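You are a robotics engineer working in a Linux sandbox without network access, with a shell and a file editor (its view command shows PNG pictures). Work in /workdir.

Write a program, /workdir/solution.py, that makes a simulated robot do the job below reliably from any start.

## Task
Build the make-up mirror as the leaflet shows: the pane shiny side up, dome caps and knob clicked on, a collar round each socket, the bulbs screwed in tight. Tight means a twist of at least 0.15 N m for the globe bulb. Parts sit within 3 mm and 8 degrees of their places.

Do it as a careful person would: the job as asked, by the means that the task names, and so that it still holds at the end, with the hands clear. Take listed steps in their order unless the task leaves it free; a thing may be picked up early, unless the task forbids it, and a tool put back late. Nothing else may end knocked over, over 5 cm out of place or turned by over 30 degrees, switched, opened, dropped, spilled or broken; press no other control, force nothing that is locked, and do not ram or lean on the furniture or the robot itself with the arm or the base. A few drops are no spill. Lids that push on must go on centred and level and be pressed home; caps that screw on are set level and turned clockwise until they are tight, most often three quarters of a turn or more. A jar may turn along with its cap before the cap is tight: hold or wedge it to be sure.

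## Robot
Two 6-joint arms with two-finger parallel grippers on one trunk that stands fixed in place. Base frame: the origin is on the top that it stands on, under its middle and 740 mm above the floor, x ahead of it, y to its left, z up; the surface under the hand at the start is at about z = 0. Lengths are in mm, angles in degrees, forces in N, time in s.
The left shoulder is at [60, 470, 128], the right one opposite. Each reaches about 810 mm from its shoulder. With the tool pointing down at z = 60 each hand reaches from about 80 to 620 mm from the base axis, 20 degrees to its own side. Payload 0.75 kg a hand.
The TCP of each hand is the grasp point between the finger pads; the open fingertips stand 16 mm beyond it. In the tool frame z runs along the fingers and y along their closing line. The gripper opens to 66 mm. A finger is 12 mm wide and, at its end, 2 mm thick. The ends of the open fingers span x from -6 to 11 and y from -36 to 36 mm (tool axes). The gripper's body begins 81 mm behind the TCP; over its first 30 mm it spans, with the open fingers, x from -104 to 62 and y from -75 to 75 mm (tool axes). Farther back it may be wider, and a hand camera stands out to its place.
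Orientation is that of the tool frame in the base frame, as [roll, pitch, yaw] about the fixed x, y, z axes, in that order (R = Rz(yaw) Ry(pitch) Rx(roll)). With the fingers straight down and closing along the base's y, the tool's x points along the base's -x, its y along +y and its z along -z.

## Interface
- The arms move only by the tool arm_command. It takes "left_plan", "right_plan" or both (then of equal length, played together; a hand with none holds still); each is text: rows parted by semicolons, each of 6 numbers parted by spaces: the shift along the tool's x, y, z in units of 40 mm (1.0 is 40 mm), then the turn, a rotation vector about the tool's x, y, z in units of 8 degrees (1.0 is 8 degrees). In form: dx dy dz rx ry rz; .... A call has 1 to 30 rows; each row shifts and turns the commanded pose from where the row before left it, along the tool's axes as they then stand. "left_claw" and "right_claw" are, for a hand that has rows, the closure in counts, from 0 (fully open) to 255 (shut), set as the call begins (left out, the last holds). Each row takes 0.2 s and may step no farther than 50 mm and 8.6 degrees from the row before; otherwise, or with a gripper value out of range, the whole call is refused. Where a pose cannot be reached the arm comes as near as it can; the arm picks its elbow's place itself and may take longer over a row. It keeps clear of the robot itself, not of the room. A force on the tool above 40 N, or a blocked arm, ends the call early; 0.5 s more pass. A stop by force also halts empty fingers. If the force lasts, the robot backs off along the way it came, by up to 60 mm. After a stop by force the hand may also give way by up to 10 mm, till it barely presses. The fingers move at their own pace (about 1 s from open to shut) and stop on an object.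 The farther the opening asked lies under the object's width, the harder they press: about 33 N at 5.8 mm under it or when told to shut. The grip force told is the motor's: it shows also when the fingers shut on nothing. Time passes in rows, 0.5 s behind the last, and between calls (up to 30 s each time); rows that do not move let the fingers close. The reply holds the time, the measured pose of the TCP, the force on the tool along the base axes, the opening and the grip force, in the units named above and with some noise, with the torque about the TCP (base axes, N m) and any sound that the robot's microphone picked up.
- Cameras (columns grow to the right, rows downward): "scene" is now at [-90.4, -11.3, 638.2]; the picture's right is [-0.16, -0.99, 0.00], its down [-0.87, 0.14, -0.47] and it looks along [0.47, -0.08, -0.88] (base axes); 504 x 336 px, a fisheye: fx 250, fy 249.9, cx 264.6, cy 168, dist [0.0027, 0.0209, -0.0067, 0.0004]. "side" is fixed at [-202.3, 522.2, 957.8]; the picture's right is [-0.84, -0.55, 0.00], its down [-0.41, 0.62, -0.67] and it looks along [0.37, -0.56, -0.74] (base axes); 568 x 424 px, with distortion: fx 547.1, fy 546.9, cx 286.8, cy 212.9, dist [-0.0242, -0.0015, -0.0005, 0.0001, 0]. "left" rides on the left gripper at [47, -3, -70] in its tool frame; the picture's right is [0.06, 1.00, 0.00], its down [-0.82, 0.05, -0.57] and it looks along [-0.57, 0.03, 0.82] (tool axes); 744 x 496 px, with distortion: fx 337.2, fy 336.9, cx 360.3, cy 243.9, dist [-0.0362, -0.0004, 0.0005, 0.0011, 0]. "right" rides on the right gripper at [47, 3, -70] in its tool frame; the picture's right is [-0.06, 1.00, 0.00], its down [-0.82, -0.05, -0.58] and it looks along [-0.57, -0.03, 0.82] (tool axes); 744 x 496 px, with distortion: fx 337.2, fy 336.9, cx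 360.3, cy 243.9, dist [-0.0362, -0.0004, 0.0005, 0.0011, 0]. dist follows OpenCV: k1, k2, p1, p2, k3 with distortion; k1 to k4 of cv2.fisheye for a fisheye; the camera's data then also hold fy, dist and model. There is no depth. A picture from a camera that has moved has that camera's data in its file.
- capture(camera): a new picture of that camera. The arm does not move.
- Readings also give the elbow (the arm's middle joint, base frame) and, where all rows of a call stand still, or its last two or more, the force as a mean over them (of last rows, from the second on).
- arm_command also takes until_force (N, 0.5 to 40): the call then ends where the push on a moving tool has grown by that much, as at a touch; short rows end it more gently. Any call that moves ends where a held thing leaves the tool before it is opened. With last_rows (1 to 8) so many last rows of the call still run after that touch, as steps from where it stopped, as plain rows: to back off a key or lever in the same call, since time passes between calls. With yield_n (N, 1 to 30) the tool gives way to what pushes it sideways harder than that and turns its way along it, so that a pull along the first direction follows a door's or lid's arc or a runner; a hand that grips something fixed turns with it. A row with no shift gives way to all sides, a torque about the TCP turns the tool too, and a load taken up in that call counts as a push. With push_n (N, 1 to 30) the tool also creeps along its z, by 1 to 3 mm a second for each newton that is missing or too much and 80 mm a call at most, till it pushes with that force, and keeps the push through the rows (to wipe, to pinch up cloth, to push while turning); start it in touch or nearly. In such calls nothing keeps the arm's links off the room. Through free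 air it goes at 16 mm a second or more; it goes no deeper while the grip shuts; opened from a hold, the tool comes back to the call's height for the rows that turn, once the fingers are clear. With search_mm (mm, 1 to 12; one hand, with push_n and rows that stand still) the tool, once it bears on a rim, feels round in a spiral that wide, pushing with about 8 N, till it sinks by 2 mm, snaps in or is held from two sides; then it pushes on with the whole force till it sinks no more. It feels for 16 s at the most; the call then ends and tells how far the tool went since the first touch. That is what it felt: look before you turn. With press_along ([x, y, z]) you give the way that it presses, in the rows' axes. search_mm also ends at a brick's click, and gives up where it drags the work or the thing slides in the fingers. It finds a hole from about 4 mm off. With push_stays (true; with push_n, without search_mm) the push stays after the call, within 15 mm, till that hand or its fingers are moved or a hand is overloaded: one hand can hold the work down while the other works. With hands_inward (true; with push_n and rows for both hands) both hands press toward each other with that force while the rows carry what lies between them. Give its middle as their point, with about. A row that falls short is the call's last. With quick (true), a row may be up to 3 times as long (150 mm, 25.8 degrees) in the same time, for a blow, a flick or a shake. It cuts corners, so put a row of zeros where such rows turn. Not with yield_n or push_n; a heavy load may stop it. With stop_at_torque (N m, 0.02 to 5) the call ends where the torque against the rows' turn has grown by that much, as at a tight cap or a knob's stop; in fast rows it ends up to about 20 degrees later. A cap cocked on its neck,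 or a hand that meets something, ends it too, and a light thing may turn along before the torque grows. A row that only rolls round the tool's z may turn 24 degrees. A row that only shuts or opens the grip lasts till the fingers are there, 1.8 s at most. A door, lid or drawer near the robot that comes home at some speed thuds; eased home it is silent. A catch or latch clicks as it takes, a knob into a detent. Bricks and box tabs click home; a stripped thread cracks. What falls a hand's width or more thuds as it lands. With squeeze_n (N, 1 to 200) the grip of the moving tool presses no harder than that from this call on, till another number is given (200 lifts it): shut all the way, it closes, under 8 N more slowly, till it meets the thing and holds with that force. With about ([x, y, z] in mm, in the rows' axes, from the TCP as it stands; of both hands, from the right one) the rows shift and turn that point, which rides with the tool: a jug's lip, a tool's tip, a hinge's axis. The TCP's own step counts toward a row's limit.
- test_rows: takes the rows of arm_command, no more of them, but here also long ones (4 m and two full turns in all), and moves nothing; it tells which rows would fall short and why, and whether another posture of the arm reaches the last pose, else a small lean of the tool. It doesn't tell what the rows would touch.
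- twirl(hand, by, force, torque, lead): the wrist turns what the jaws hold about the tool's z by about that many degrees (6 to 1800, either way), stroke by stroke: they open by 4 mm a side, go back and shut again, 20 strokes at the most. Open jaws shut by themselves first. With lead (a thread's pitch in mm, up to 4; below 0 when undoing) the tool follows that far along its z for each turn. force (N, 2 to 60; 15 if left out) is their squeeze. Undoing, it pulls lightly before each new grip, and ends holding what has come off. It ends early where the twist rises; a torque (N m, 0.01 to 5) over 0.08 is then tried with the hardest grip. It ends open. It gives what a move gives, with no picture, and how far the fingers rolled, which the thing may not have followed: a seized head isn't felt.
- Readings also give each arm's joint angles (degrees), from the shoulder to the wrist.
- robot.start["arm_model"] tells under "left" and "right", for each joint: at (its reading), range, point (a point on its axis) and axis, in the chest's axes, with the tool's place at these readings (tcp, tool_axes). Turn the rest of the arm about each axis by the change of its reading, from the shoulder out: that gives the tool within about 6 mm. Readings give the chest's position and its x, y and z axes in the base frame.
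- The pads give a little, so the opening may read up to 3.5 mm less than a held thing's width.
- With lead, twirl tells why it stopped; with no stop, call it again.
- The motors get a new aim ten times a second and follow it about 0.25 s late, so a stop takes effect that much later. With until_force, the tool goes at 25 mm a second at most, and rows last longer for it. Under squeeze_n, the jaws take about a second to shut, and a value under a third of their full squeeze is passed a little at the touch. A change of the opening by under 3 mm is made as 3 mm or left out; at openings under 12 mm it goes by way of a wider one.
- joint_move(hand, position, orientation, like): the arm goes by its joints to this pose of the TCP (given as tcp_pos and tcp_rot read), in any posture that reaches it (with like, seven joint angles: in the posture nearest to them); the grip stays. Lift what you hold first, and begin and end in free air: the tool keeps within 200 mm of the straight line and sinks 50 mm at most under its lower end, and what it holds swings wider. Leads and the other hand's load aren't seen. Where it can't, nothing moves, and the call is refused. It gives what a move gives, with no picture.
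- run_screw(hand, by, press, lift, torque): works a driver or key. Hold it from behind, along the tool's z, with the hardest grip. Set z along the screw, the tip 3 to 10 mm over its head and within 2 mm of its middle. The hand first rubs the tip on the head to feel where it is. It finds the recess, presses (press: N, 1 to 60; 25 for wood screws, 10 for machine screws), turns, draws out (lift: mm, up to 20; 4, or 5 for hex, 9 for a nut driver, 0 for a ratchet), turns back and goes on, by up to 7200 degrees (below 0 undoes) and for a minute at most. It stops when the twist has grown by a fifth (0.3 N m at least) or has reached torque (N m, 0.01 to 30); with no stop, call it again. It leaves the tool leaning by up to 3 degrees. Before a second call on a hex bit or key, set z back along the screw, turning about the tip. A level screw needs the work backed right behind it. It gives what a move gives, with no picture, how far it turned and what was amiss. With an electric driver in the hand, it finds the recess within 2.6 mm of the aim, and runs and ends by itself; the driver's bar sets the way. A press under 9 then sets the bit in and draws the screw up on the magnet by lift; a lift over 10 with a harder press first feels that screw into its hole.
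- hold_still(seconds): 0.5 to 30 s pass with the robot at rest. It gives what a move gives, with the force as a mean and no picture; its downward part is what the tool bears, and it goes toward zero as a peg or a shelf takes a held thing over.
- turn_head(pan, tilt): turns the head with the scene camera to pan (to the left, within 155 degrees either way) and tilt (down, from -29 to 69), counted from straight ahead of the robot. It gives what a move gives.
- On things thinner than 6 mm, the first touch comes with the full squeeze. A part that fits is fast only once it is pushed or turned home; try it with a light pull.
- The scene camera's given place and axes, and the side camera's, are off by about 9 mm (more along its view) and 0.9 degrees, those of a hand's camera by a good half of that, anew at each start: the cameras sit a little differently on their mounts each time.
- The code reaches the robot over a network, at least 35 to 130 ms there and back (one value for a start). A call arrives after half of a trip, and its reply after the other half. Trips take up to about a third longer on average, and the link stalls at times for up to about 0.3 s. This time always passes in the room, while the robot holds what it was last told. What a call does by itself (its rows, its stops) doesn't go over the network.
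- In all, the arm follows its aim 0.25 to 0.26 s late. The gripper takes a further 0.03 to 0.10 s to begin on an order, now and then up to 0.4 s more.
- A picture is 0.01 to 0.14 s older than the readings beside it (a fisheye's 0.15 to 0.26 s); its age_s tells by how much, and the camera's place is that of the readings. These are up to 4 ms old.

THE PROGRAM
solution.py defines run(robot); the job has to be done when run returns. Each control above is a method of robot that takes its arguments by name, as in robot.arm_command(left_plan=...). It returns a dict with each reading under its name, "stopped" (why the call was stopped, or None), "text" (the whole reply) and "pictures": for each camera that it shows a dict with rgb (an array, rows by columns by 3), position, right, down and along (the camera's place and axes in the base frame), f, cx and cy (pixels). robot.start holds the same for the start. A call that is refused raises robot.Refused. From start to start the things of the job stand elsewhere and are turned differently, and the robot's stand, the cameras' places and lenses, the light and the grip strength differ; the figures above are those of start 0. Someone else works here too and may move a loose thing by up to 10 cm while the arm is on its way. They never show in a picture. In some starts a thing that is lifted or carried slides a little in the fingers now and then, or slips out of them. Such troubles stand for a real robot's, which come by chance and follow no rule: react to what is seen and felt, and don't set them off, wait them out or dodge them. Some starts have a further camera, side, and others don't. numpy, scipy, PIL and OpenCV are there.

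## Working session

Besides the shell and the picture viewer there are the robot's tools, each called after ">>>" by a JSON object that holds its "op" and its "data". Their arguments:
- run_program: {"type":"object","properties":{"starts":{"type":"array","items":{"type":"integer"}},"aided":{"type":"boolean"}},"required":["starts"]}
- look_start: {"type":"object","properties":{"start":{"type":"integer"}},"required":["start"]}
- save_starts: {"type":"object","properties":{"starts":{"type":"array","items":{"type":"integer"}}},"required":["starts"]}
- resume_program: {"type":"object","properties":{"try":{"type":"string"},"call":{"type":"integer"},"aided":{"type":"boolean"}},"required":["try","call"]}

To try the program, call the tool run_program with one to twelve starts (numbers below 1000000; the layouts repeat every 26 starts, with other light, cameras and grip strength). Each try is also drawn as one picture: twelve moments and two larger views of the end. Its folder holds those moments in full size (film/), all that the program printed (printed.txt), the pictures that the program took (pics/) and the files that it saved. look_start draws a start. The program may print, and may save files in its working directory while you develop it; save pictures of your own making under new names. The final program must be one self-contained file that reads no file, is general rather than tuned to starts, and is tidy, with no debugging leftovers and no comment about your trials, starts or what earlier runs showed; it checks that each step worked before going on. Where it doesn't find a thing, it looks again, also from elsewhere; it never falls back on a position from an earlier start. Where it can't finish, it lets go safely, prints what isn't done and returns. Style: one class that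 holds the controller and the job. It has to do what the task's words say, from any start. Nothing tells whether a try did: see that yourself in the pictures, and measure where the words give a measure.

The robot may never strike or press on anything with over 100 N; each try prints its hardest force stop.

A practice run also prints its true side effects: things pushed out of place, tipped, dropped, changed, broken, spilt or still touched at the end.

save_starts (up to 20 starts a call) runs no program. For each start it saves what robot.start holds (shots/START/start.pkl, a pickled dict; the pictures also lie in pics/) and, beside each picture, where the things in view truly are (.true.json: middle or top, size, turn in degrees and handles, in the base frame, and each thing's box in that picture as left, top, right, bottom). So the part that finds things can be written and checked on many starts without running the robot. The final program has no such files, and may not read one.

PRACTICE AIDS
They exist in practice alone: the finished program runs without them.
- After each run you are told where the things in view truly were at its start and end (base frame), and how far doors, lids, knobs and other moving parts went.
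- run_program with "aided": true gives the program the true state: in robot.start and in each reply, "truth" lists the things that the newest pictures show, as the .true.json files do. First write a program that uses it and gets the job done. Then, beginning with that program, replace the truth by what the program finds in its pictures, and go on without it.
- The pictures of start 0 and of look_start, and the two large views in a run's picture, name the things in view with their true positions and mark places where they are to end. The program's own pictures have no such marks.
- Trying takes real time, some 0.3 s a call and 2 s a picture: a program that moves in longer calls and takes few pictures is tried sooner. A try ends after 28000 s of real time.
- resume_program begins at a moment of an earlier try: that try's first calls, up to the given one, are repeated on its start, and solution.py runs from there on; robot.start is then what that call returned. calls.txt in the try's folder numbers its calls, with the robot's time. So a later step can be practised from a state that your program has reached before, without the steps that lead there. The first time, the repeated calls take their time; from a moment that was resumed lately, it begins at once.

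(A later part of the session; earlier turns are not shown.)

```bash
cd /workdir; ls; wc -l src/*; cat build.py; cat src/a_geometry.py src/b_vision.py
```

```text
build.py
dev
exp
mirror.py
pics
runs
shots
solution.py
src
src_v1
src_v2
src_v3
src_v4
start0
tmp
   362 src/a_geometry.py
   345 src/b_vision.py
   311 src/c_motion.py
   395 src/d_seeing.py
   511 src/e_parts.py
   107 src/f_bulbs.py
   203 src/g_pane.py
   130 src/z_job.py
  2364 total
import sys,glob
s=''.join(open(f).read() for f in sorted(glob.glob('/workdir/src/*.py')))
open('/workdir/mirror.py','w').write(s)
if sys.argv[1]!='final':
    s+='\n\n'+open('/workdir/dev/tail.py').read()+'\n'+open('/workdir/exp/%s.py'%sys.argv[1]).read()
open('/workdir/solution.py','w').write(s)
"""Builds the make-up mirror: pane, dome caps, knob, socket collars and bulbs, in the leaflet's order.

The arms' readings are some degrees off, so each arm first calibrates itself on pictures of the mirror frame.
Things are then located by fitting their outlines to the hand cameras' pictures, before each grasp and again
in the hand. Poses are 4 x 4 matrices in the base frame; lengths are in mm and angles in degrees.
"""
import itertools
from functools import partial
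from types import SimpleNamespace as Record

import cv2
import numpy as np
from numpy.linalg import inv, norm

# ---- The things of the job. Round parts have their origin on their axis, with z up when they are fitted. ----

BOARD_TOP, BORDER_TOP, STANDOFF_TOP, SOCKET_TOP, PIN_TOP, SHAFT_TOP, RACK_TOP, REST_TOP = 32, 35, 48, 50, 62, 47, 24, 30
FRAME_HALF, BOARD_HALF, BORDER_WIDTH = np.array([175, 130]), np.array([163, 118]), 10.6
PANE_HALF, PANE_THICKNESS, RACK_HALF = np.array([85, 90]), 5, np.array([65, 105])
LEAFLET_HALF_WIDTH, LEAFLET_LEAN, LEAFLET_TOP = 210, np.tan(np.radians(30)), 290
HOLES = np.array([(x, y) for x in (-66, 66) for y in (-71, 71)])
PANE_SEAT = np.array([0, 18])
STUDS, SHAFT = HOLES + PANE_SEAT, np.array([0, -98])
SOCKETS = np.array([(x, y) for x in (-130, 130) for y in (80, 0, -80)])
RACK_HOLES = np.array([(x, y) for x in (-37, 37) for y in (-74, 0, 74)])
REST_PIECES = [(-40, (6, 55), REST_TOP), (40, (6, 55), REST_TOP), (0, (34, 30), 5)]  # middle along x, half sizes, top
COLLAR_BORE = 11.9
LYING_LEAN, THREAD_PITCH, THREAD_LENGTH = 74, 2.8, 8.4
TIGHT = 0.3  # N m as read: the 0.15 that is asked, the wrist's friction and a margin
BULB_LENGTH = 57.5  # from the middle of the globe to the end of the base

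# Heights of the origin: entry, where the part meets its seat; engaged, where it cannot fall off; seated, at the end.
# outline: convex pieces as (radius, height) rings.
CAP = Record(name="dome cap", colour="gold", radius=9, height=16, seats=STUDS, entry=PIN_TOP, engaged=58, seated=53,
             outline=[[(9, 0), (9, 10.8), (7.4, 13), (4, 16)]])
KNOB = Record(name="knob", colour="dark", radius=12, height=18, seats=[SHAFT], entry=SHAFT_TOP, engaged=43, seated=35,
              outline=[[(12, 0), (12, 17), (11, 18)]])
COLLAR = Record(name="collar", colour="gold", radius=18, height=16, seats=SOCKETS, entry=SOCKET_TOP, engaged=43.5,
                seated=BOARD_TOP, outline=[[(18, 0), (18, 16)]])
BULB = Record(name="bulb", colour="white", radius=22.5, height=22.5, seats=SOCKETS, entry=SOCKET_TOP + BULB_LENGTH,
              engaged=103.5, seated=91,
              outline=[[(18.1, -13.8), (13.7, -27.9)], [(13.7, -27.9), (12.8, -38.4), (11.1, -42.1)],
                       [(6.5, -42.1), (6.5, -BULB_LENGTH)]])
KINDS = (CAP, KNOB, COLLAR, BULB)

# ---- The robot. Joints: waist, shoulder, elbow, forearm roll, wrist pitch, wrist roll. ----

UPPER_ARM, FOREARM, HAND = np.array([59.55, 0, 300]), 300, 199.8
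STRAIGHTEST_ELBOW = 27
JOINT_RANGE = np.array([(-76.5, -70, STRAIGHTEST_ELBOW - 6, -170, 11, -172), (62, 67, 159, 170, 124, 172)])  # left arm
JOINT_STIFFNESS = np.array([43, 265, 227, 10.4, 37, 10.4])  # N m for a radian
MIRRORED = np.array([-1, 1, 1, -1, 1, -1])
OPEN_WIDTH = 66
FULL_SQUEEZE = 200
RELAY_COST = 3  # what laying a part down on the way adds to the cost of a plan
DEAD_END = 40  # the cost of a place from which no arm can take a part
GLOBE_GRIP = np.array([0, 0, 4])  # the point of the tool that lies at a globe's middle while it is turned
HOOK_DEPTH = 4.5  # how far a fingertip dips into a collar to drag it
BEARING_DOWN = (0, 0.4, 0, 0, 0, 0)  # a lead of the shoulder that keeps a resting hand from creeping upward
HOVER = 45  # how far short of a grasp the last look is taken
CLICK_FORCES = (0, 5, 8, 11, 14, 17, 20)  # N on top of the light push that has seated a part
# Where a part is tried round the middle of its seat: ahead of the camera and to its side.
PECKS = np.array([(0, 0), (0, 0), (0.8, 0), (1.5, 0.2), (-0.5, 0.8), (-0.5, -0.8), (0.6, -1.2), (0.6, 1.2), (-1.4, 0)])
FINGER_CORNERS = np.array([(8.8, -33.1, 15.7), (-0.95, -32.7, 14.7), (8.8, 33.1, 15.7), (-0.95, 32.7, 14.7)])
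# Cuts through a finger, from its tip: z, least and most x, inner and outer face beyond half the opening.
FINGER_CUTS = [(15.7, -1, 9, 0, 2), (-22, -12, 15, 2.2, 20), (-35, -16, 16, 3, 24), (-38, -17, 24.5, 3, 26),
               (-50, -20, 29, 3.5, 30), (-72, -24, 30, 3, 31)]
# Balls (x, y, z, radius) that cover a finger, with y beyond half the opening, and the rest of the gripper.
FINGER_BALLS = np.array([(1, 1, 13.5, 2.2), (7, 1, 13.5, 2.2), (0, 2, 6, 4), (7, 2, 6, 4), (3, 4, -4, 7.5),
                         (2, 6, -16, 11), (1, 11, -33, 17), (3, 14, -60, 25)])
BODY_BALLS = np.array([(x, y, -95, 21) for x in (-17, 10) for y in (-60, -30, 0, 30, 60)]
                      + [(52, 0, -79, 17), (35, 0, -92, 14), (-45, 0, -130, 22), (-82, 0, -124, 34),
                         (-5, 0, -135, 38), (0, 0, -200, 40)])


# ---- Geometry ----

def spin(axis, angle):
    """Rotation matrices about a coordinate axis."""
    angle = np.radians(angle)
    i, j = (axis + 1) % 3, (axis + 2) % 3
    R = np.zeros(np.shape(angle) + (3, 3))
    R[..., axis, axis] = 1
    R[..., i, i] = R[..., j, j] = np.cos(angle)
    R[..., j, i], R[..., i, j] = np.sin(angle), -np.sin(angle)
    return R


def pose(R=np.eye(3), at=(0, 0, 0)):
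    R, at = np.asarray(R, float), np.asarray(at, float)
    M = np.zeros(np.broadcast_shapes(R.shape[:-2], at.shape[:-1]) + (4, 4))
    M[..., :3, :3], M[..., :3, 3], M[..., 3, 3] = R, at, 1
    return M


def shift(x, y, z):
    return pose(at=(x, y, z))


def lifted(M, height):
    return shift(0, 0, height) @ M


def carry(M, points):
    """Points (or one point) of a body, given the body's pose or poses."""
    points = np.asarray(points, float)
    if points.ndim == 1:
        return M[..., :3, :3] @ points + M[..., :3, 3]
    return points @ np.swapaxes(M[..., :3, :3], -1, -2) + M[..., None, :3, 3]


def twist(v):
    """The pose of a shift and a rotation vector."""
    return pose(cv2.Rodrigues(np.radians(np.asarray(v[3:], float)))[0], v[:3])


def untwist(M):
    w = np.stack([M[..., 2, 1] - M[..., 1, 2], M[..., 0, 2] - M[..., 2, 0], M[..., 1, 0] - M[..., 0, 1]], -1) / 2
    sine = norm(w, axis=-1) + 1e-12
    angle = np.degrees(np.arctan2(sine, (M[..., 0, 0] + M[..., 1, 1] + M[..., 2, 2] - 1) / 2))
    return np.concatenate([M[..., :3, 3], w * (angle / sine)[..., None]], -1)


def unit(v):
    return v / (norm(v, axis=-1, keepdims=True) + 1e-12)


def bearing(v):
    return np.degrees(np.arctan2(v[..., 1], v[..., 0]))


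def lean_of(M):
    """The angle between a pose's z axis and the vertical."""
    return np.degrees(np.arccos(np.clip(M[..., 2, 2], -1, 1)))


def flat(M, height=0):
    return pose(spin(2, bearing(M[:3, 0])), (M[0, 3], M[1, 3], height))


def tool_turn(heading, tilt, slope=0):
    """The camera faces the heading, the fingers lean that way by tilt, and their closing line has this slope."""
    return spin(2, heading) @ spin(0, slope) @ spin(1, 180 - np.asarray(tilt))


def all_of(*values):
    """Every combination of these values, as one array for each."""
    return [grid.ravel() for grid in np.meshgrid(*values)]


def tool_poses(point, offset, headings, tilts, slopes=(0,)):
    """Tool poses that bring the tool's point `offset` to `point`, and the tilt of each."""
    heading, tilt, slope = all_of(headings, tilts, slopes)
    R = tool_turn(heading, tilt, slope)
    return pose(R, point - R @ np.asarray(offset, float)), tilt


def turn_onto(a, b):
    """The least rotation that brings the direction a onto b."""
    axis = np.cross(a, b)
    return cv2.Rodrigues(unit(axis) * np.arctan2(norm(axis), a @ b))[0]


def placements(grip, point, lean, headings=range(0, 360, 10)):
    """Tool poses that bring a held part's origin to a point with its axis leaning so, the closing line about level."""
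    tilts = np.arange(-85, 86)
    off = abs(lean_of(tool_turn(0, tilts) @ grip[:3, :3]) - lean)
    R = tool_turn(0, tilts[(off + 0.1 * abs(tilts)).argmin()])
    axis = R @ grip[:3, 2]
    R = spin(2, np.array(headings)) @ turn_onto(axis, spin(2, bearing(axis)) @ spin(1, lean)[:, 2]) @ R
    return pose(R, point - R @ grip[:3, 3])


def centre(kind, M):
    """The middle of a part, or of a bulb's globe."""
    return carry(M, (0, 0, 0 if kind is BULB else kind.height / 2))


def squared(kind, grip):
    """A part's pose in the tool once the fingers have centred it and laid their pads on its sides or its ends."""
    axis, middle = grip[:3, 2], centre(kind, grip) * (1, 0, 1)
    onto = axis if kind is BULB else unit(axis * ((0, 1, 0) if abs(axis[1]) > 0.7 else (1, 0, 1)))
    turned = pose(turn_onto(axis, onto) @ grip[:3, :3])
    return pose(at=middle - centre(kind, turned)) @ turned


def span(kind, grip):
    """How thick a held thing is between the fingers."""
    if kind is None:
        return PANE_THICKNESS
    return kind.height if kind is not BULB and abs(grip[1, 2]) > 0.7 else 2 * kind.radius


def pane_hold(edge, slew, flip, tilt=0, width=PANE_THICKNESS, depth=28):
    """The tool pose in which the lower finger, `depth` from its tip, lies at a point of the pane's lower edge.

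    edge: a pose at that point with x into the pane; slew: the fingers' angle from x; flip: the camera's side.
    """
    along, up = spin(2, slew)[:, 0], np.array([0, 0, flip])
    R = np.stack([np.cross(up, along), up, along], 1)
    return edge @ pose(spin(1, tilt)) @ pose(R, R @ (-4, 0, depth - 16) + (0, 0, width / 2))


def hinged(edge, distance, tilt):
    """An edge of the pane, raised by tilting the pane about a line that far from it."""
    return edge @ pose(spin(1, tilt), (distance, 0, 0)) @ shift(-distance, 0, 0)


def ring(radius, centre, count=32):
    angle = np.arange(count) * 2 * np.pi / count
    return np.asarray(centre, float) + radius * np.stack([np.cos(angle), np.sin(angle), 0 * angle], 1)


def box(half, bottom, top):
    return np.array([(x * half[0], y * half[1], z) for x in (-1, 1) for y in (-1, 1) for z in (bottom, top)], float)


def ball(radius, centre):
    rim = ring(radius, (0, 0, 0), 8)
    return centre + np.vstack([rim, rim @ spin(0, 90), rim @ spin(1, 90)])


def solve(misfit, x, steps, scale=np.inf):
    """Gauss-Newton with a unit prior on x; misfits well over `scale` count little."""
    for _ in range(steps):
        r = misfit(x)
        J = np.stack([(misfit(x + 1e-3 * e) - r) / 1e-3 for e in np.eye(len(x))], 1)
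        weighted = J.T / (1 + (r / scale) ** 2)
        x = x - np.linalg.solve(weighted @ J + np.eye(len(x)), weighted @ r + x)
    return x


def by_cost(options):
    """The options that are possible, the cheapest first."""
    return sorted((option for option in options if np.isfinite(option.cost)), key=lambda option: option.cost)


def cheapest(options):
    return next(iter(by_cost(options)), None)


def block(M, half, top, rounding=0, bottom=-100, lean=0):
    """An obstacle: an upright rounded box about a pose, which may lean along the pose's x."""
    return M[0, 3], M[1, 3], np.radians(bearing(M[:3, 0])), half[0], half[1], rounding, bottom, top, lean


def post(at, radius, top, lean=0):
    return block(shift(at[0], at[1], 0), (0, 0), top, radius, lean=lean)


def combined(a, b):
    """The signed distance to a corner, from those to its two faces."""
    return np.sqrt(np.maximum(a, 0) ** 2 + np.maximum(b, 0) ** 2) + np.minimum(np.maximum(a, b), 0)


def distance_to(blocks, points):
    """The signed distance from each point to the nearest obstacle."""
    x, y, yaw, half_x, half_y, rounding, bottom, top, lean = np.array(blocks, np.float32).T
    points = points.astype(np.float32)
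    dx, dy, z = points[..., 0, None] - x, points[..., 1, None] - y, points[..., 2, None]
    a = abs(dx * np.cos(yaw) + dy * np.sin(yaw) - lean * z) - half_x
    b = abs(dy * np.cos(yaw) - dx * np.sin(yaw)) - half_y
    side, over = (combined(a, b) - rounding) / np.sqrt(1 + lean ** 2), np.maximum(z - top, bottom - z)
    return combined(side, over).min(-1)


def block_points(obstacle):
    """Points on an obstacle's surface whose hull is the obstacle."""
    x, y, yaw, half_x, half_y, rounding, bottom, top, lean = obstacle
    edge = ring(1, (0, 0, 0), 12) @ spin(2, 15)
    edge = rounding * edge + np.sign(edge) * (half_x, half_y, 0)
    edge = np.vstack([edge, (edge + np.roll(edge, 1, 0)) / 2])
    points = np.vstack([edge + (lean * z, 0, z) for z in np.linspace(max(bottom, 0), top, 3)])
    return carry(pose(spin(2, np.degrees(yaw)), (x, y, 0)), points)


def part_blocks(kind, M):
    """A loose or fitted part as obstacles."""
    if kind is BULB:
        balls = [(0, 22.5), (-32, 14), (-52, 8)]
    elif M[2, 2] > 0.9:
        return [post(M[:3, 3], kind.radius, M[2, 3] + kind.height)]
    else:
        balls = [(kind.height / 2, kind.radius + 2)]
    return [post(at, radius, at[2] + radius) for z, radius in balls for at in [carry(M, (0, 0, z))]]


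# ---- Arm model, in axes at the shoulder ----

def forward(q):
    """The tool's pose, the elbow and the wrist for joint angles."""
    q = np.moveaxis(np.asarray(q, float), -1, 0)
    upper = spin(2, q[0]) @ spin(1, q[1])
    fore = upper @ spin(1, q[2] - 90)
    hand = fore @ spin(0, q[3]) @ spin(1, q[4]) @ spin(0, q[5])
    elbow = upper @ UPPER_ARM
    wrist = elbow + FOREARM * fore[..., 0]
    return pose(hand @ spin(1, 90), wrist + HAND * hand[..., 0]), elbow, wrist


def backward(M):
    """Joint angles for tool poses, with the elbow up and the wrist bent forward; NaN where out of reach."""
    wrist = M[..., :3, 3] - HAND * M[..., :3, 2]
    upper, span = norm(UPPER_ARM), norm(wrist, axis=-1)
    crook = np.degrees(np.arctan2(UPPER_ARM[0], UPPER_ARM[2]))
    with np.errstate(invalid="ignore"):
        shoulder = np.degrees(np.arccos(wrist[..., 2] / span)
                              - np.arccos((upper ** 2 + span ** 2 - FOREARM ** 2) / (2 * upper * span))) - crook
        elbow = np.degrees(np.arccos((span ** 2 - upper ** 2 - FOREARM ** 2) / (2 * upper * FOREARM))) + crook
    waist = bearing(wrist)
    W = spin(1, 90 - shoulder - elbow) @ spin(2, -waist) @ M[..., :3, :3] @ spin(1, -90)
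    return np.stack([waist, shoulder, elbow, np.degrees(np.arctan2(W[..., 1, 0], -W[..., 2, 0])),
                     np.degrees(np.arccos(np.clip(W[..., 0, 0], -1, 1))),
< truncated lines 346-450 >
...[4])) + np.clip(2 * k[2] * y + 2 * k[3] * x, -0.1, 0.1)
    return (xy * gain[..., None] + r2[..., None] * (k[3], k[2])) * view.focal + view.centre


def project(view, points, M=np.eye(4)):
    return pixels(view, carry(inv(view.pose) @ M, points))


def sight(view, pixel):
    """The direction in which a hand camera sees a pixel."""
    K = np.array([[view.focal[0], 0, view.centre[0]], [0, view.focal[1], view.centre[1]], [0, 0, 1]])
    xy = cv2.undistortPoints(np.array([[pixel]], float), K, view.lens).ravel()
    return view.pose[:3, :3] @ unit(np.r_[xy, 1])


def sample(image, at, outside=None):
    at = np.clip(at, -9999, 9999).astype(np.float32)
    border = dict(borderMode=cv2.BORDER_REPLICATE) if outside is None else dict(borderValue=outside)
    return cv2.remap(image, at[..., 0], at[..., 1], cv2.INTER_LINEAR, **border)


def paint(view, mask, points, margin=0):
    """Fill the outline of a convex body into a mask."""
    seen = carry(inv(view.pose), points)
    seen = seen[seen[:, 2] > 5]
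    if len(seen) > 2:
        hull = cv2.convexHull(np.clip(pixels(view, seen), -9999, 9999).round().astype(np.int32))
        cv2.fillConvexPoly(mask, hull, 1)
        if margin:
            cv2.polylines(mask, [hull], True, 1, 2 * margin)


def in_view(view, at):
    return sample(view.hidden, at[None], 1)[0] == 0


def search_from_above(view, image, height, half, yaws, rim=16):
    """The pose of the level rectangle that stands out best in a signed image, and its score (2 at best)."""
    x, y = np.meshgrid(np.arange(-100, 800, 4.), np.arange(-800, 800, 4.), indexing="ij")
    grid = np.stack([x, y, np.full_like(x, height)], -1)
    seen = carry(inv(view.pose), grid)
    above = sample(image * (view.hidden == 0), pixels(view, seen), 0) * (seen[..., 2] > 20)
    reach = np.arange(-(int(norm(half) + rim) // 4 + 2), int(norm(half) + rim) // 4 + 3) * 4.
    offsets = np.stack(np.meshgrid(reach, reach, indexing="ij"), -1)
    best = (-np.inf, None)
    for yaw in yaws:
        beyond = (abs(offsets @ spin(2, yaw)[:2, :2]) - half).max(-1)
        inside, band, around = beyond < 0, (beyond < 0) & (beyond > -rim), (beyond > 0) & (beyond < rim)
        template = (inside / inside.sum() + band / band.sum()) / 2 - around / around.sum()
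        score = cv2.filter2D(above, -1, template.astype(np.float32), borderType=cv2.BORDER_CONSTANT)
        spot = np.unravel_index(score.argmax(), score.shape)
        if score[spot] > best[0]:
            best = (score[spot], pose(spin(2, yaw), grid[spot] * (1, 1, 0)))
    return best[1], best[0]


def search_frame(view, start, spread):
    """The pose near `start` at which the frame's pink board and gold border cover the picture best.

    spread: how far it may be off along and about the camera's axes.
    """
    rim = np.array([(s, t)[::order] for s in (-1, 1) for t in np.linspace(-1, 1, 9) for order in (1, -1)])
    inside, border, outside = (np.c_[rim * (BOARD_HALF + out), np.full(len(rim), BORDER_TOP)] for out in (-9, 5, 24))
    dice, mean, spread = np.random.default_rng(0), np.zeros(6), np.array(spread, float)
    for blur in 9, 6, 4, 3, 2, 2:
        pink, gold = (cv2.GaussianBlur((2 * view.masks[colour] - 1) * (view.hidden == 0), (0, 0), blur)
                      for colour in ("pink", "gold"))
        steps = mean + spread * dice.standard_normal((600, 6))
        poses = view.pose @ np.array([twist(step) for step in steps]) @ inv(view.pose) @ start
        score = sum(sample(image, project(view, points, poses), 0).sum(1)
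                    for image, points in ((pink, inside), (gold, border), (-pink, outside)))
        best = steps[np.argsort(-score)[:30]]
        mean, spread = best.mean(0), 1.2 * best.std(0)
    return poses[score.argmax()]


# ---- Outlines. A trace is (points of a body, points a little along the edge, points off the body, colour). ----

def line_trace(start, end, outward, colour, count=30):
    start, end = np.asarray(start, float), np.asarray(end, float)
    points = start + (np.arange(count)[:, None] + 0.5) / count * (end - start)
    return points, points + 0.1 * unit(end - start), points + 0.1 * np.asarray(outward), colour


def ring_trace(radius, centre, outward, colour, count=24):
    points = ring(radius, centre, count)
    spoke = 0.1 * unit(points - centre)
    return points, points + np.cross((0, 0, 1), spoke), points + outward * spoke, colour


def some(trace, chosen):
    return trace[0][chosen], trace[1][chosen], trace[2][chosen], trace[3]


def hull_traces(view, M, pieces, shades):
    """The silhouette of a body that is made of convex pieces."""
    seen = [project(view, piece, M) for piece in pieces]
    hulls = [cv2.convexHull(at.astype(np.float32), returnPoints=False)[:, 0] for at in seen]
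    traces = []
    for i, (piece, colour) in enumerate(zip(pieces, shades)):
        loop = np.r_[hulls[i], hulls[i][0]]
        length = np.r_[0, np.cumsum(norm(np.diff(seen[i][loop], axis=0), axis=1))] + 1e-9
        stops = np.linspace(0, length[-1], int(np.clip(length[-1] / 2.5, 16, 64)), endpoint=False)
        points, ahead, behind = (np.stack([np.interp((stops + d) % length[-1], length, c) for c in piece[loop].T], 1)
                                 for d in (0, 0.7, -0.7))
        at, free = project(view, points, M), np.ones(len(points), bool)
        for j in set(range(len(pieces))) - {i}:
            corners = seen[j][hulls[j]]
            normal = unit(np.roll(corners, -1, 0) - corners) @ [[0, -1], [1, 0]]
            free &= (at @ normal.T - (corners * normal).sum(1)).max(1) > 0.3
        away = points + 0.1 * unit(points - piece.mean(0))
        traces.append(some((points, points + ahead - behind, away, colour), free))
    return traces


def part_pieces(view, M, kind):
    pieces = [np.vstack([ring(radius, (0, 0, z)) for radius, z in piece]) for piece in kind.outline]
    if kind is BULB:
        eye = carry(inv(M), view.pose[:3, 3])
        share = min(kind.radius / norm(eye), 0.9)
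        facing = spin(2, bearing(eye)) @ spin(1, np.degrees(np.arccos(unit(eye)[2])))
        pieces.insert(0, kind.radius * ring(np.sqrt(1 - share ** 2), (0, 0, share), 48) @ facing.T)
    return pieces


def part_traces(view, M, kind):
    pieces = part_pieces(view, M, kind)
    traces = hull_traces(view, M, pieces, ["white"] * 3 + [None] if kind is BULB else [kind.colour])
    if kind is COLLAR and len(traces[0][0]) > 40:
        eye = carry(inv(M), view.pose[:3, 3])
        near, far = (kind.height, 0) if eye[2] > 0 else (0, kind.height)
        mouth, end = (ring_trace(COLLAR_BORE, np.array([0, 0, z]), -1, "gold", 32) for z in (near, far))
        through = norm((end[0] + (eye - end[0]) * (near - far) / (eye[2] - far))[:, :2], axis=1) < COLLAR_BORE - 1
        traces += [mouth, some(end, through)]
    return traces


def body_traces(view, M, kind=BULB):
    """The silhouette of a bulb's globe or of another part's body."""
    return hull_traces(view, M, part_pieces(view, M, kind)[:1], [kind.colour])


def rack_traces(view, M):
    holes = [ring_trace(7.5, np.r_[hole, RACK_TOP], -1, None, 8) for hole in RACK_HOLES]
    return hull_traces(view, M, [box(RACK_HALF, 0, RACK_TOP)], ["wood"]) + holes


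def rest_traces(view, M):
    """The pane's rest, whose pose is that of its top."""
    return hull_traces(view, M, [box(half, 0, top) + (x, 0, -REST_TOP) for x, half, top in REST_PIECES], ["wood"] * 3)


def leaflet_face(across, heights):
    return np.array([(z * LEAFLET_LEAN, y * LEAFLET_HALF_WIDTH, z) for y in across for z in heights])


def leaflet_traces(view, M):
    """The foot of the leaflet and the lower part of its sides."""
    sides = [line_trace(*leaflet_face([side], [10, 130]), (0, side, 0), "plain", 15) for side in (-1, 1)]
    return sides + [line_trace(*leaflet_face([-1, 1], [0]), (-1, 0, 0), "plain", 40)]


def frame_traces(view, M, bare=True):
    """The frame's gold border and sockets, and the standoffs while no pane hides them."""
    eye, traces = carry(inv(M), view.pose[:3, 3]), []
    for axis, side, (outward, extra) in itertools.product((0, 1), (-1, 1), ((-1, 0), (1, BORDER_WIDTH))):
        across, along = side * np.eye(3)[axis], np.eye(3)[1 - axis] * BOARD_HALF[1 - axis]
        middle = across * (BOARD_HALF[axis] + extra) + (0, 0, BORDER_TOP)
        if (eye - middle) @ across * outward < 0:
            traces.append(line_trace(middle - along, middle + along, across * outward, "gold", 40))
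    for socket in SOCKETS:
        top = np.r_[socket, SOCKET_TOP]
        rim = ring_trace(11, top, 1, "white")
        far = ((rim[0] - top) * (eye - rim[0])).sum(1) < 0
        traces += [ring_trace(7.3, top, -1, "bright"), some(rim, far)]
    for stud in STUDS if bare else []:
        standoff = np.vstack([ring(8, np.r_[stud, z]) for z in (BOARD_TOP, STANDOFF_TOP)])
        traces += hull_traces(view, M, [standoff], ["gold"])
    return traces


def pane_traces(view, M):
    """The outline of the pane and of its holes."""
    eye = carry(inv(M), view.pose[:3, 3])
    traces = [ring_trace(4.5, np.r_[hole, PANE_THICKNESS], -1, None, 12) for hole in HOLES]
    for axis, side in itertools.product((0, 1), (-1, 1)):
        across, along = side * np.eye(3)[axis], np.eye(3)[1 - axis] * PANE_HALF[1 - axis]
        middle = across * PANE_HALF[axis] + (0, 0, PANE_THICKNESS * (eye @ across < PANE_HALF[axis]))
        traces.append(line_trace(middle - along, middle + along, across, "plain"))
    return traces


def find_edges(view, at, normal, colour, reach):
    """Along each normal, the nearest clear edge, by preference one where the colour ends; also whether there is one."""
    steps = np.arange(-reach - 2, reach + 2.01, 0.5)
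    line = at[:, None] + normal[:, None] * steps[:, None]
    seen = sample(view.image, line)
    change = norm(seen[:, 5:-3] - seen[:, 3:-5], axis=2)
    steps, score = steps[4:-4], change * (sample(view.hidden, line[:, 4:-4], 1) == 0)
    if colour:
        mask = sample(view.masks[colour], line)
        score = score * np.clip(0.25 + mask[:, :-8] - mask[:, 8:], 0, 1)
    score = score * np.exp(-0.6 * (steps / reach) ** 2)
    row, best = np.arange(len(at)), np.clip(score.argmax(1), 2, len(steps) - 3)
    best = best + np.argmax([change[row, best + d] for d in (-1, 0, 1)], 0) - 1
    before, peak, after = (change[row, best + d] for d in (-1, 0, 1))
    offset = steps[best] + np.clip((before - after) / np.minimum(before - 2 * peak + after, -1e-6), -2, 2) / 4
    return at + normal * offset[:, None], (score.max(1) > 1.5) & (peak >= before) & (peak >= after)


def fit(view, traces_of, start, spread, reaches, pivot=None):
    """Move a body from `start` until its outline lies on the picture's edges.

    spread: how far it may be off along and about the axes of `pivot` (the base's, at the body, if not given).
    Gives the pose, how many outline points agree and are visible, and the share that agree of those and of all.
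    """
    pivot = pose(at=start[:3, 3]) if pivot is None else pivot
    spread, back, x = np.asarray(spread, float), inv(pivot) @ start, np.zeros(6)
    for reach in reaches:
        M, matches, total, visible = pivot @ twist(x * spread) @ back, [], 0, 0
        for points, ahead, away, colour in traces_of(view, M):
            if not len(points):
                continue
            at = project(view, points, M)
            free = in_view(view, at) & (carry(inv(view.pose) @ M, points)[:, 2] > 30)
            total, visible = total + len(at), visible + free.sum()
            if free.any():
                normal = unit(project(view, ahead, M) - at) @ [[0, -1], [1, 0]]
                normal *= np.sign((normal * (project(view, away, M) - at)).sum(1))[:, None]
                found, clear = find_edges(view, at[free], normal[free], colour, reach)
                matches.append((points[free][clear], found[clear], normal[free][clear]))
        if sum(len(match[0]) for match in matches) < 6:
            return Record(pose=start, count=0, visible=visible, share=0, whole=0)
        points, found, normal = (np.concatenate(column) for column in zip(*matches))

        def misfit(y):
            return ((project(view, points, pivot @ twist(y * spread) @ back) - found) * normal).sum(1)

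        x = solve(misfit, x, 3, reach / 4)
        count = (abs(misfit(x)) < np.maximum(0.9, 110 / norm(carry(inv(view.pose) @ M, points), axis=1))).sum()
    M = pivot @ twist(x * spread) @ back
    return Record(pose=M, count=count, visible=visible, share=count / visible, whole=count / total)


def best_fit(results):
    return max(results, key=lambda seen: seen.count * seen.share, default=Record(count=0, share=0, whole=0))


def overlap(view, M, kind, image):
    """The sum of a signed image over a part's silhouette."""
    hulls = [cv2.convexHull(np.clip(project(view, piece, M), -999, 1999).round().astype(np.int32))
             for piece in part_pieces(view, M, kind)]
    corners = np.vstack(hulls)[:, 0]
    low = np.clip(corners.min(0), 0, np.array(image.shape[::-1]) - 1)
    patch = image[low[1]:max(corners[:, 1].max(), low[1]) + 1, low[0]:max(corners[:, 0].max(), low[0]) + 1]
    mask = np.zeros(patch.shape, np.uint8)
    for hull in hulls:
        cv2.fillConvexPoly(mask, (hull - low).astype(np.int32), 1)
    return float((patch * mask).sum())


def finger_corners(brightest):
    """The pixels of FINGER_CORNERS, from the brightest that each pixel was in several pictures."""
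    large = cv2.resize(brightest, None, fx=3, fy=3, interpolation=cv2.INTER_LINEAR)
    gap = np.median(large[450:900, 960:1260])
    outlines = cv2.findContours((large < (gap + 46) / 2).astype(np.uint8), cv2.RETR_EXTERNAL, cv2.CHAIN_APPROX_NONE)[0]
    fingers = sorted(sorted(outlines, key=cv2.contourArea)[-2:], key=lambda outline: outline[:, 0, 0].mean())
    corners = []
    for outline, inward in zip(fingers, (1, -1)):
        edge = (outline[:, 0] - 1) / 3
        first, second = edge[(edge @ (inward, -1)).argmax()], edge[(edge @ (inward, 0.08)).argmax()]
        a, b, tip = norm(edge - first, axis=1), norm(edge - second, axis=1), norm(first - second)
        outer, inner = (a > 7) & (a < 40) & (b > tip), (b > 4) & (b < 40) & (a > tip)
        lines = []
        for near in outer, (a > 3) & (b > 3) & (a + b < tip + 2), inner:
            if near.sum() < 5:
                return None
            dx, dy, x, y = cv2.fitLine(edge[near].astype(np.float32), cv2.DIST_HUBER, 0, 0.01, 0.01).ravel()
            lines.append((dy, -dx, dx * y - dy * x))
        corners += [point[:2] / point[2] for point in (np.cross(lines[0], lines[1]), np.cross(lines[1], lines[2]))]
    return np.array(corners) if len(corners) == 4 else None


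def finger_pieces(width):
    """Convex pieces that cover both fingers, in the tool's axes."""
    cuts = [[(x, y + width / 2, z) for x in (low, high) for y in (inner, outer)]
            for z, low, high, inner, outer in FINGER_CUTS]
    return [np.array(a + b) * (1, side, 1) for a, b in zip(cuts, cuts[1:]) for side in (-1, 1)]
```

```bash
cd /workdir; cat src/c_motion.py
```

```text
class MirrorBuilder:
    """The controller and the job. A step that goes wrong raises RuntimeError, and is then tried anew."""

    def __init__(self, robot):
        self.robot = robot
        self.casts = {}
        self.frame = self.leaflet = self.rack = self.pane = self.rest = None
        self.pane_fitted = False
        self.loose, self.fitted = [], []
        self.snapped = False
        self.frame_in_doubt = False
        self.searches = 0
        self.shunned = []  # tool poses at which something went wrong; plans keep away from them
        self.left, self.right = self.arms = [self.new_arm("left", 1), self.new_arm("right", -1)]
        self.busy = self.left
        self.read(robot.start)
        for arm in self.arms:
            camera = camera_pose(robot.start["pictures"][arm.name])
            arm.mount = arm.read_mount = inv(arm.shoulder @ forward(arm.q)[0]) @ camera

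    # ---- Arms ----

    @staticmethod
    def new_arm(name, side):
        """base, offset and mount are the true shoulder, joint zeros and camera, once calibrated."""
        shoulder = shift(60, 470 * side, 128)
        return Record(name=name, side=side, shoulder=shoulder, base=shoulder, offset=np.zeros(6), mount=None,
                      read_mount=None, q=None, sense=np.zeros(6), width=OPEN_WIDTH, held=None, calibrated=False,
                      range=JOINT_RANGE if side > 0 else np.sort(JOINT_RANGE * MIRRORED, axis=0),
                      home=np.array([12 * side, -12, 82, 0, 105, 0.]))

    def read(self, reply):
        for arm in self.arms:
            roll, pitch, yaw = reply[arm.name + "_tcp_rot"]
            tool = pose(spin(2, yaw) @ spin(1, pitch) @ spin(0, roll), reply[arm.name + "_tcp_pos"])
            q = backward(inv(arm.shoulder) @ tool)
            if not np.isfinite(q).all():
                q = np.delete(reply[arm.name + "_joint angles"], 2) * (MIRRORED if arm.side > 0 else 1)
            arm.q, arm.width = q, reply[arm.name + "_gripper_width"]
        self.snapped |= "snap" in str(reply.get("heard"))
        return reply

    def holder(self):
        return next((arm for arm in self.arms if arm.held), None)

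    def nearest_arm(self, point):
        return min(self.arms, key=lambda arm: norm((point - arm.base[:3, 3])[:2]))

    def other(self, arm):
        return self.right if arm is self.left else self.left

    @staticmethod
    def tool(arm, q=None):
        """Where the tool truly is, now or at the joint readings q."""
        return arm.base @ forward((arm.q if q is None else q) + arm.offset)[0]

    @staticmethod
    def joints(arm, tool):
        """The joint readings at which the tool truly has these poses; NaN where it cannot."""
        true = backward(inv(arm.base) @ tool)
        q = true - arm.offset
        allowed = ((q > arm.range[0]) & (q < arm.range[1])).all(-1) & (true[..., 2] > STRAIGHTEST_ELBOW)
        return np.where(allowed[..., None], q, np.nan)

    @staticmethod
    def leeway(arm, q):
        """How far each joint is from the end of its range."""
        return np.minimum(q - arm.range[0], arm.range[1] - q)

    def command(self, arm, rows, width=None, **options):
        self.busy = arm
        for first in range(0, len(rows), 30):
            options[arm.name + "_plan"] = "; ".join(" ".join("%.5f" % v for v in row) for row in rows[first:first + 30])
            if width is not None:
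                options[arm.name + "_claw"] = int(round(255 * (1 - np.clip(width / OPEN_WIDTH, 0, 1))))
            reply = self.read(self.robot.arm_command(**options))
            if reply["stopped"]:
                break
        return reply

    def drive(self, arm, goals, width=None, pace=1.0, rest=None):
        """Move through these joint angles, with the command leading the joints by their lag.

        rest: the share of the lead for friction that stays once the arm is there; under all of it the joints creep on.
        """
        corners = np.vstack([arm.q, goals])
        path = np.vstack([np.linspace(a, b, int(abs(b - a).max()) + 2)[:-1] for a, b in zip(corners, corners[1:])]
                         + [corners[-1]])
        tools = forward(path)[0]
        steps = untwist(inv(tools[:-1]) @ tools[1:])
        length = np.r_[0, np.cumsum(np.maximum(norm(steps[:, :3], axis=1) / 45, norm(steps[:, 3:], axis=1) / 8) + 1e-9)]
        count = int(length[-1] / pace + 1.9)
        share = np.cumsum(np.r_[0.5, np.ones(count - 2), 0.4] if count > 1 else [1])
        stops = np.stack([np.interp(share / share[-1] * length[-1], length, joint) for joint in path.T], 1)
        commands, last = [arm.q + joint_lag(arm.q, arm.sense)], arm.q
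        for q in stops:
            moving = abs(q - last) > 0.04
            arm.sense, last = np.where(moving, np.sign(q - last), arm.sense), np.where(moving, q, last)
            commands.append(q + joint_lag(q, arm.sense))
        commands += commands[-1:] * 2
        if rest is not None:
            arm.sense = np.zeros(6) + rest
            commands += [commands[-1], stops[-1] + joint_lag(stops[-1], arm.sense)]
        reply = self.command(arm, rows_between(forward(commands)[0]), width)
        if reply["stopped"]:
            raise RuntimeError("the %s arm was stopped: %s" % (arm.name, reply["stopped"]))
        return reply

    def line(self, arm, start, end):
        """Joint angles along the straight way between two poses of the tool."""
        step = untwist(inv(start) @ end)
        count = int(max(norm(step[:3]) / 8, norm(step[3:]) / 3)) + 1
        return self.joints(arm, np.array([start @ twist(step * (i + 1) / count) for i in range(count)]))

    def glide(self, arm, goal, width=None, pace=0.5, rest=None):
        way = self.line(arm, self.tool(arm), goal)
        if np.isnan(way[-1]).any():
            raise RuntimeError("the %s arm cannot reach its goal" % arm.name)
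        return self.drive(arm, way[~np.isnan(way).any(1)], width, pace, rest)

    def settle(self, arm, goal, point, within, depth=None, rest=0):
        """Glide to a pose, and correct until the tool's `point` is that near its place, across and in height.

        The joints stick and jump, so the demand is eased from try to try.
        Corrections that add up mean that the hand is blocked.
        """
        self.glide(arm, goal, rest=rest)
        wanted, offs = self.joints(arm, goal), []
        for ease in 1, 1, 1, 1, 1, 1.3, 1.6, 2, 2, 2.5, 3, 3, 3, 3:
            offs.append(carry(self.tool(arm), point) - carry(goal, point))
            if norm(offs[-1][:2]) < ease * within and abs(offs[-1][2]) < ease * (depth or within):
                return
            if norm(np.sum(offs[1:], axis=0)) > 13:
                break
            self.drive(arm, arm.q + 0.7 * (wanted - arm.q), pace=0.5, rest=rest)
        raise RuntimeError("the %s arm stays %.0f mm off its goal" % (arm.name, norm(offs[-1])))

    def rise(self, arm, height, width=None):
        """Go straight up, as far as the arm can."""
        way = self.line(arm, self.tool(arm), lifted(self.tool(arm), height))
        way = way[~np.isnan(way).any(1)]
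        self.drive(arm, way if len(way) else arm.q - (0, height / 9, 0, 0, 0, 0), width, 0.5)

    def set_fingers(self, arm, width, **options):
        return self.command(arm, np.zeros((1, 6)), width, **options)

    def press(self, arm, force, rows, **options):
        """Creep straight down until the tool pushes with this force."""
        down = [float(v) for v in -self.tool(arm)[2, :3]]
        return self.command(arm, np.zeros((rows, 6)), push_n=force, press_along=down, **options)

    def load_pose(self, arm):
        return self.tool(arm) @ arm.held.grip

    # ---- Keeping clear ----

    def arm_blocks(self, arm):
        """The hand and the forearm as obstacles to the other arm."""
        tool, elbow, wrist = forward(arm.q + arm.offset)
        fingers, body = carry(tool, [(0, 0, -25), (-20, 0, -105)])
        balls = [(fingers, 50), (body, 90), (wrist, 55), ((wrist + elbow) / 2, 70)]
        return [block(pose(at=at), (0, 0), at[2] + radius, radius, at[2] - radius)
                for point, radius in balls for at in [carry(arm.base, point)]]

    def base_blocks(self):
        return [post(arm.base[:2, 3], radius, top) for arm in self.arms for radius, top in ((108, 22), (80, 170))]

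    def mast_blocks(self):
        foot = (self.left.base[:2, 3] + self.right.base[:2, 3]) / 2 - (60, 0)
        return [post(foot, 55, 45), post(foot, 38, 700, lean=-0.08)]

    def rack_blocks(self):
        return [] if self.rack is None else [block(self.rack, RACK_HALF, RACK_TOP)]

    def furniture(self):
        wall = block(shift(850, 0, 0), (60, 2000), 2000)
        blocks = self.base_blocks() + self.mast_blocks() + self.rack_blocks() + [wall]
        if self.leaflet is not None:
            middle = self.leaflet @ shift(36, 0, 0)
            blocks.append(block(middle, (40, LEAFLET_HALF_WIDTH), LEAFLET_TOP, 6, lean=LEAFLET_LEAN))
        if self.rest is not None:
            blocks += [block(self.rest @ shift(x, 0, 0), half, top) for x, half, top in REST_PIECES]
        return blocks

    def pane_blocks(self):
        if self.pane is None:
            return []
        heights = carry(self.pane, np.c_[HOLES * 1.3, np.zeros(4)])[:, 2]
        return [block(self.pane, PANE_HALF, heights.max() + PANE_THICKNESS, bottom=heights.min())]

    def frame_blocks(self):
        if self.frame is None:
            return []
        blocks = [block(self.frame, FRAME_HALF, BOARD_TOP)]
        for axis, side in itertools.product((0, 1), (-1, 1)):
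            across = np.eye(2)[axis]
            middle = pose(at=np.r_[side * across * (FRAME_HALF - 6), 0])
            blocks.append(block(self.frame @ middle, np.where(across, 6, FRAME_HALF), BORDER_TOP))
        posts = (SOCKETS, 11, SOCKET_TOP), (STUDS, 8, STANDOFF_TOP), (STUDS, 3.5, PIN_TOP), ([SHAFT], 3, SHAFT_TOP)
        return blocks + [post(self.on_frame(place), radius, top) for places, radius, top in posts for place in places]

    def on_frame(self, place, height=0):
        return carry(self.frame, np.r_[place, height])

    def seat_pose(self, part):
        return self.frame @ shift(*part.kind.seats[part.seat], part.height)

    def ground(self, point):
        """The heights at which a part could rest at this point."""
        def over(M, half):
            return M is not None and (abs(carry(inv(M), point)[:2]) < half).all()

        if self.pane_fitted and over(self.pane, PANE_HALF):
            return [STANDOFF_TOP + PANE_THICKNESS]
        if over(self.frame, FRAME_HALF):
            on_socket = norm(carry(inv(self.frame), point)[:2] - SOCKETS, axis=1).min() < 14
            return [BOARD_TOP] + [SOCKET_TOP] * int(on_socket)
        return [RACK_TOP if over(self.rack, RACK_HALF) else 0]

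    def loose_blocks(self, skip):
        return [piece for part in self.loose if part is not skip for piece in part_blocks(part.kind, part.pose)]

    def obstacles(self, skip=None):
        """Everything that stands on the table, except one part or the "pane"."""
        blocks = self.furniture() + self.frame_blocks() + self.loose_blocks(skip)
        for part in self.fitted:
            blocks += [] if part is skip else part_blocks(part.kind, self.seat_pose(part))
        return blocks + ([] if skip == "pane" else self.pane_blocks())

    @staticmethod
    def load_balls(held):
        """Balls that cover a held thing, in the tool's axes."""
        if held is None:
            return np.zeros((0, 4))
        if held.kind is BULB:
            balls = np.array([(0, 0, 0, 22.5), (0, 0, -32, 14), (0, 0, -51, 7)])
        elif held.kind is None:
            balls = np.array([(x, y, 2.5, 6) for x in np.linspace(-82, 82, 7) for y in np.linspace(-87, 87, 7)])
        else:
            balls = np.array([(0, 0, held.kind.height / 2, held.kind.radius + 1)])
        return np.c_[carry(held.grip, balls[:, :3]), balls[:, 3]]

    def gaps(self, arm, q, blocks, width, load=None):
        """For each set of joint angles, the room around each ball of the gripper, its load and the forearm."""
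        q = np.atleast_2d(q)
        tool, elbow, wrist = forward(q + arm.offset)
        balls = np.vstack([gripper_balls(width), self.load_balls(load)])
        forearm = np.stack([elbow + share * (wrist - elbow) for share in (0, 0.3, 0.55, 0.8)], 1)
        points = carry(arm.base, np.concatenate([carry(tool, balls[:, :3]), forearm], 1))
        room = np.concatenate([distance_to(blocks, points[i:i + 64]) for i in range(0, len(points), 64)])
        read = carry(arm.shoulder @ forward(q)[0], gripper_balls(width)[:, :3])
        room[:, :read.shape[1]] = np.minimum(room[:, :read.shape[1]], distance_to(KEEP_OUT, read))
        return np.minimum(room, points[..., 2]) - np.r_[balls[:, 3], [36] * 4]

    def crowding(self, arm, q, blocks, width, margin=1):
        """A cost for coming near things: infinite where the arm cannot go or would come within the margin."""
        cost, reached = np.full(len(q), np.inf), ~np.isnan(q).any(1)
        if reached.any():
            gaps = self.gaps(arm, q[reached], blocks, width)
            radius = np.r_[gripper_balls(width)[:, 3], [36] * 4]
            least, ample = np.where(radius > 13, 2.5, 0) + margin - 1, np.minimum(1.5 * radius, 22)
            near = (np.maximum(1 - gaps / ample, 0) ** 2).sum(1)
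            cost[reached] = np.where((gaps > least).all(1), near, np.inf)
        return cost

    @staticmethod
    def effort(start, q):
        """Roughly the seconds that a move takes."""
        return np.nan_to_num(norm((q - start) * (1.6, 1.6, 1.3, 1, 1, 1), axis=-1) / 40, nan=np.inf)

    def unease(self, tools):
        """A cost for tool poses like those at which something went wrong before."""
        cost = np.zeros(len(tools))
        for shunned in self.shunned:
            apart = untwist(inv(shunned) @ tools)
            cost += 4 * ((norm(apart[:, :3], axis=1) < 70) & (norm(apart[:, 3:], axis=1) < 22))
        return cost

    def travel(self, arm, goal, width=None, pace=1.0):
        """Go to joint angles in free air, arching over whatever is in the way."""
        if np.isnan(goal).any():
            raise RuntimeError("the %s arm cannot reach its goal" % arm.name)
        blocks, start = self.obstacles() + self.arm_blocks(self.other(arm)), arm.q
        spread = max(arm.width, width or 0)
        raises = [np.array(step, float) for step in [(0, 0, 0, 0, 0, 0), (0, -8, 0, 0, 0, 0), (0, -18, 0, 0, 0, 0),
                                                     (0, -14, -14, 0, 0, 0), (0, -35, 15, 0, 0, 0)]]
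        routes = [[start + a, goal + b] for a in raises for b in raises]
        drawn_in = [np.r_[end[0], arm.home[1:5], end[5]] for end in (start, goal)]
        routes += [[start + a, *drawn_in, goal + b] for a in raises[:3] for b in raises[:3]]
        routes = [np.vstack([start, np.clip(route, *arm.range), goal]) for route in routes]
        ends = self.gaps(arm, [start, goal], blocks, spread, arm.held).min(1)
        best = (-np.inf, None)
        for route in sorted(routes, key=lambda route: self.effort(route[:-1], route[1:]).sum()):
            path = np.vstack([np.linspace(a, b, int(abs(b - a).max() / 2) + 2) for a, b in zip(route, route[1:])])
            away = self.effort(start, path), self.effort(goal, path)
            wanted = np.minimum(22, np.minimum(ends[0] - 1 + 15 * away[0], ends[1] - 1 + 15 * away[1]))
            spare = (self.gaps(arm, path, blocks, spread, arm.held).min(1) - wanted).min()
            if spare > best[0]:
                best = (spare, route)
            if spare >= 0:
                break
        if best[0] < -12:
            raise RuntimeError("the %s arm finds no free way" % arm.name)
        self.drive(arm, best[1][1:], width, pace)
        if norm((self.tool(arm) - self.tool(arm, goal))[:3, 3]) > 25:
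            raise RuntimeError("the %s arm fell short of its goal" % arm.name)

    def park(self, arm):
        if abs(arm.q - arm.home)[:5].max() > 5:
            self.travel(arm, np.r_[arm.home[:5], arm.q[5]])
```

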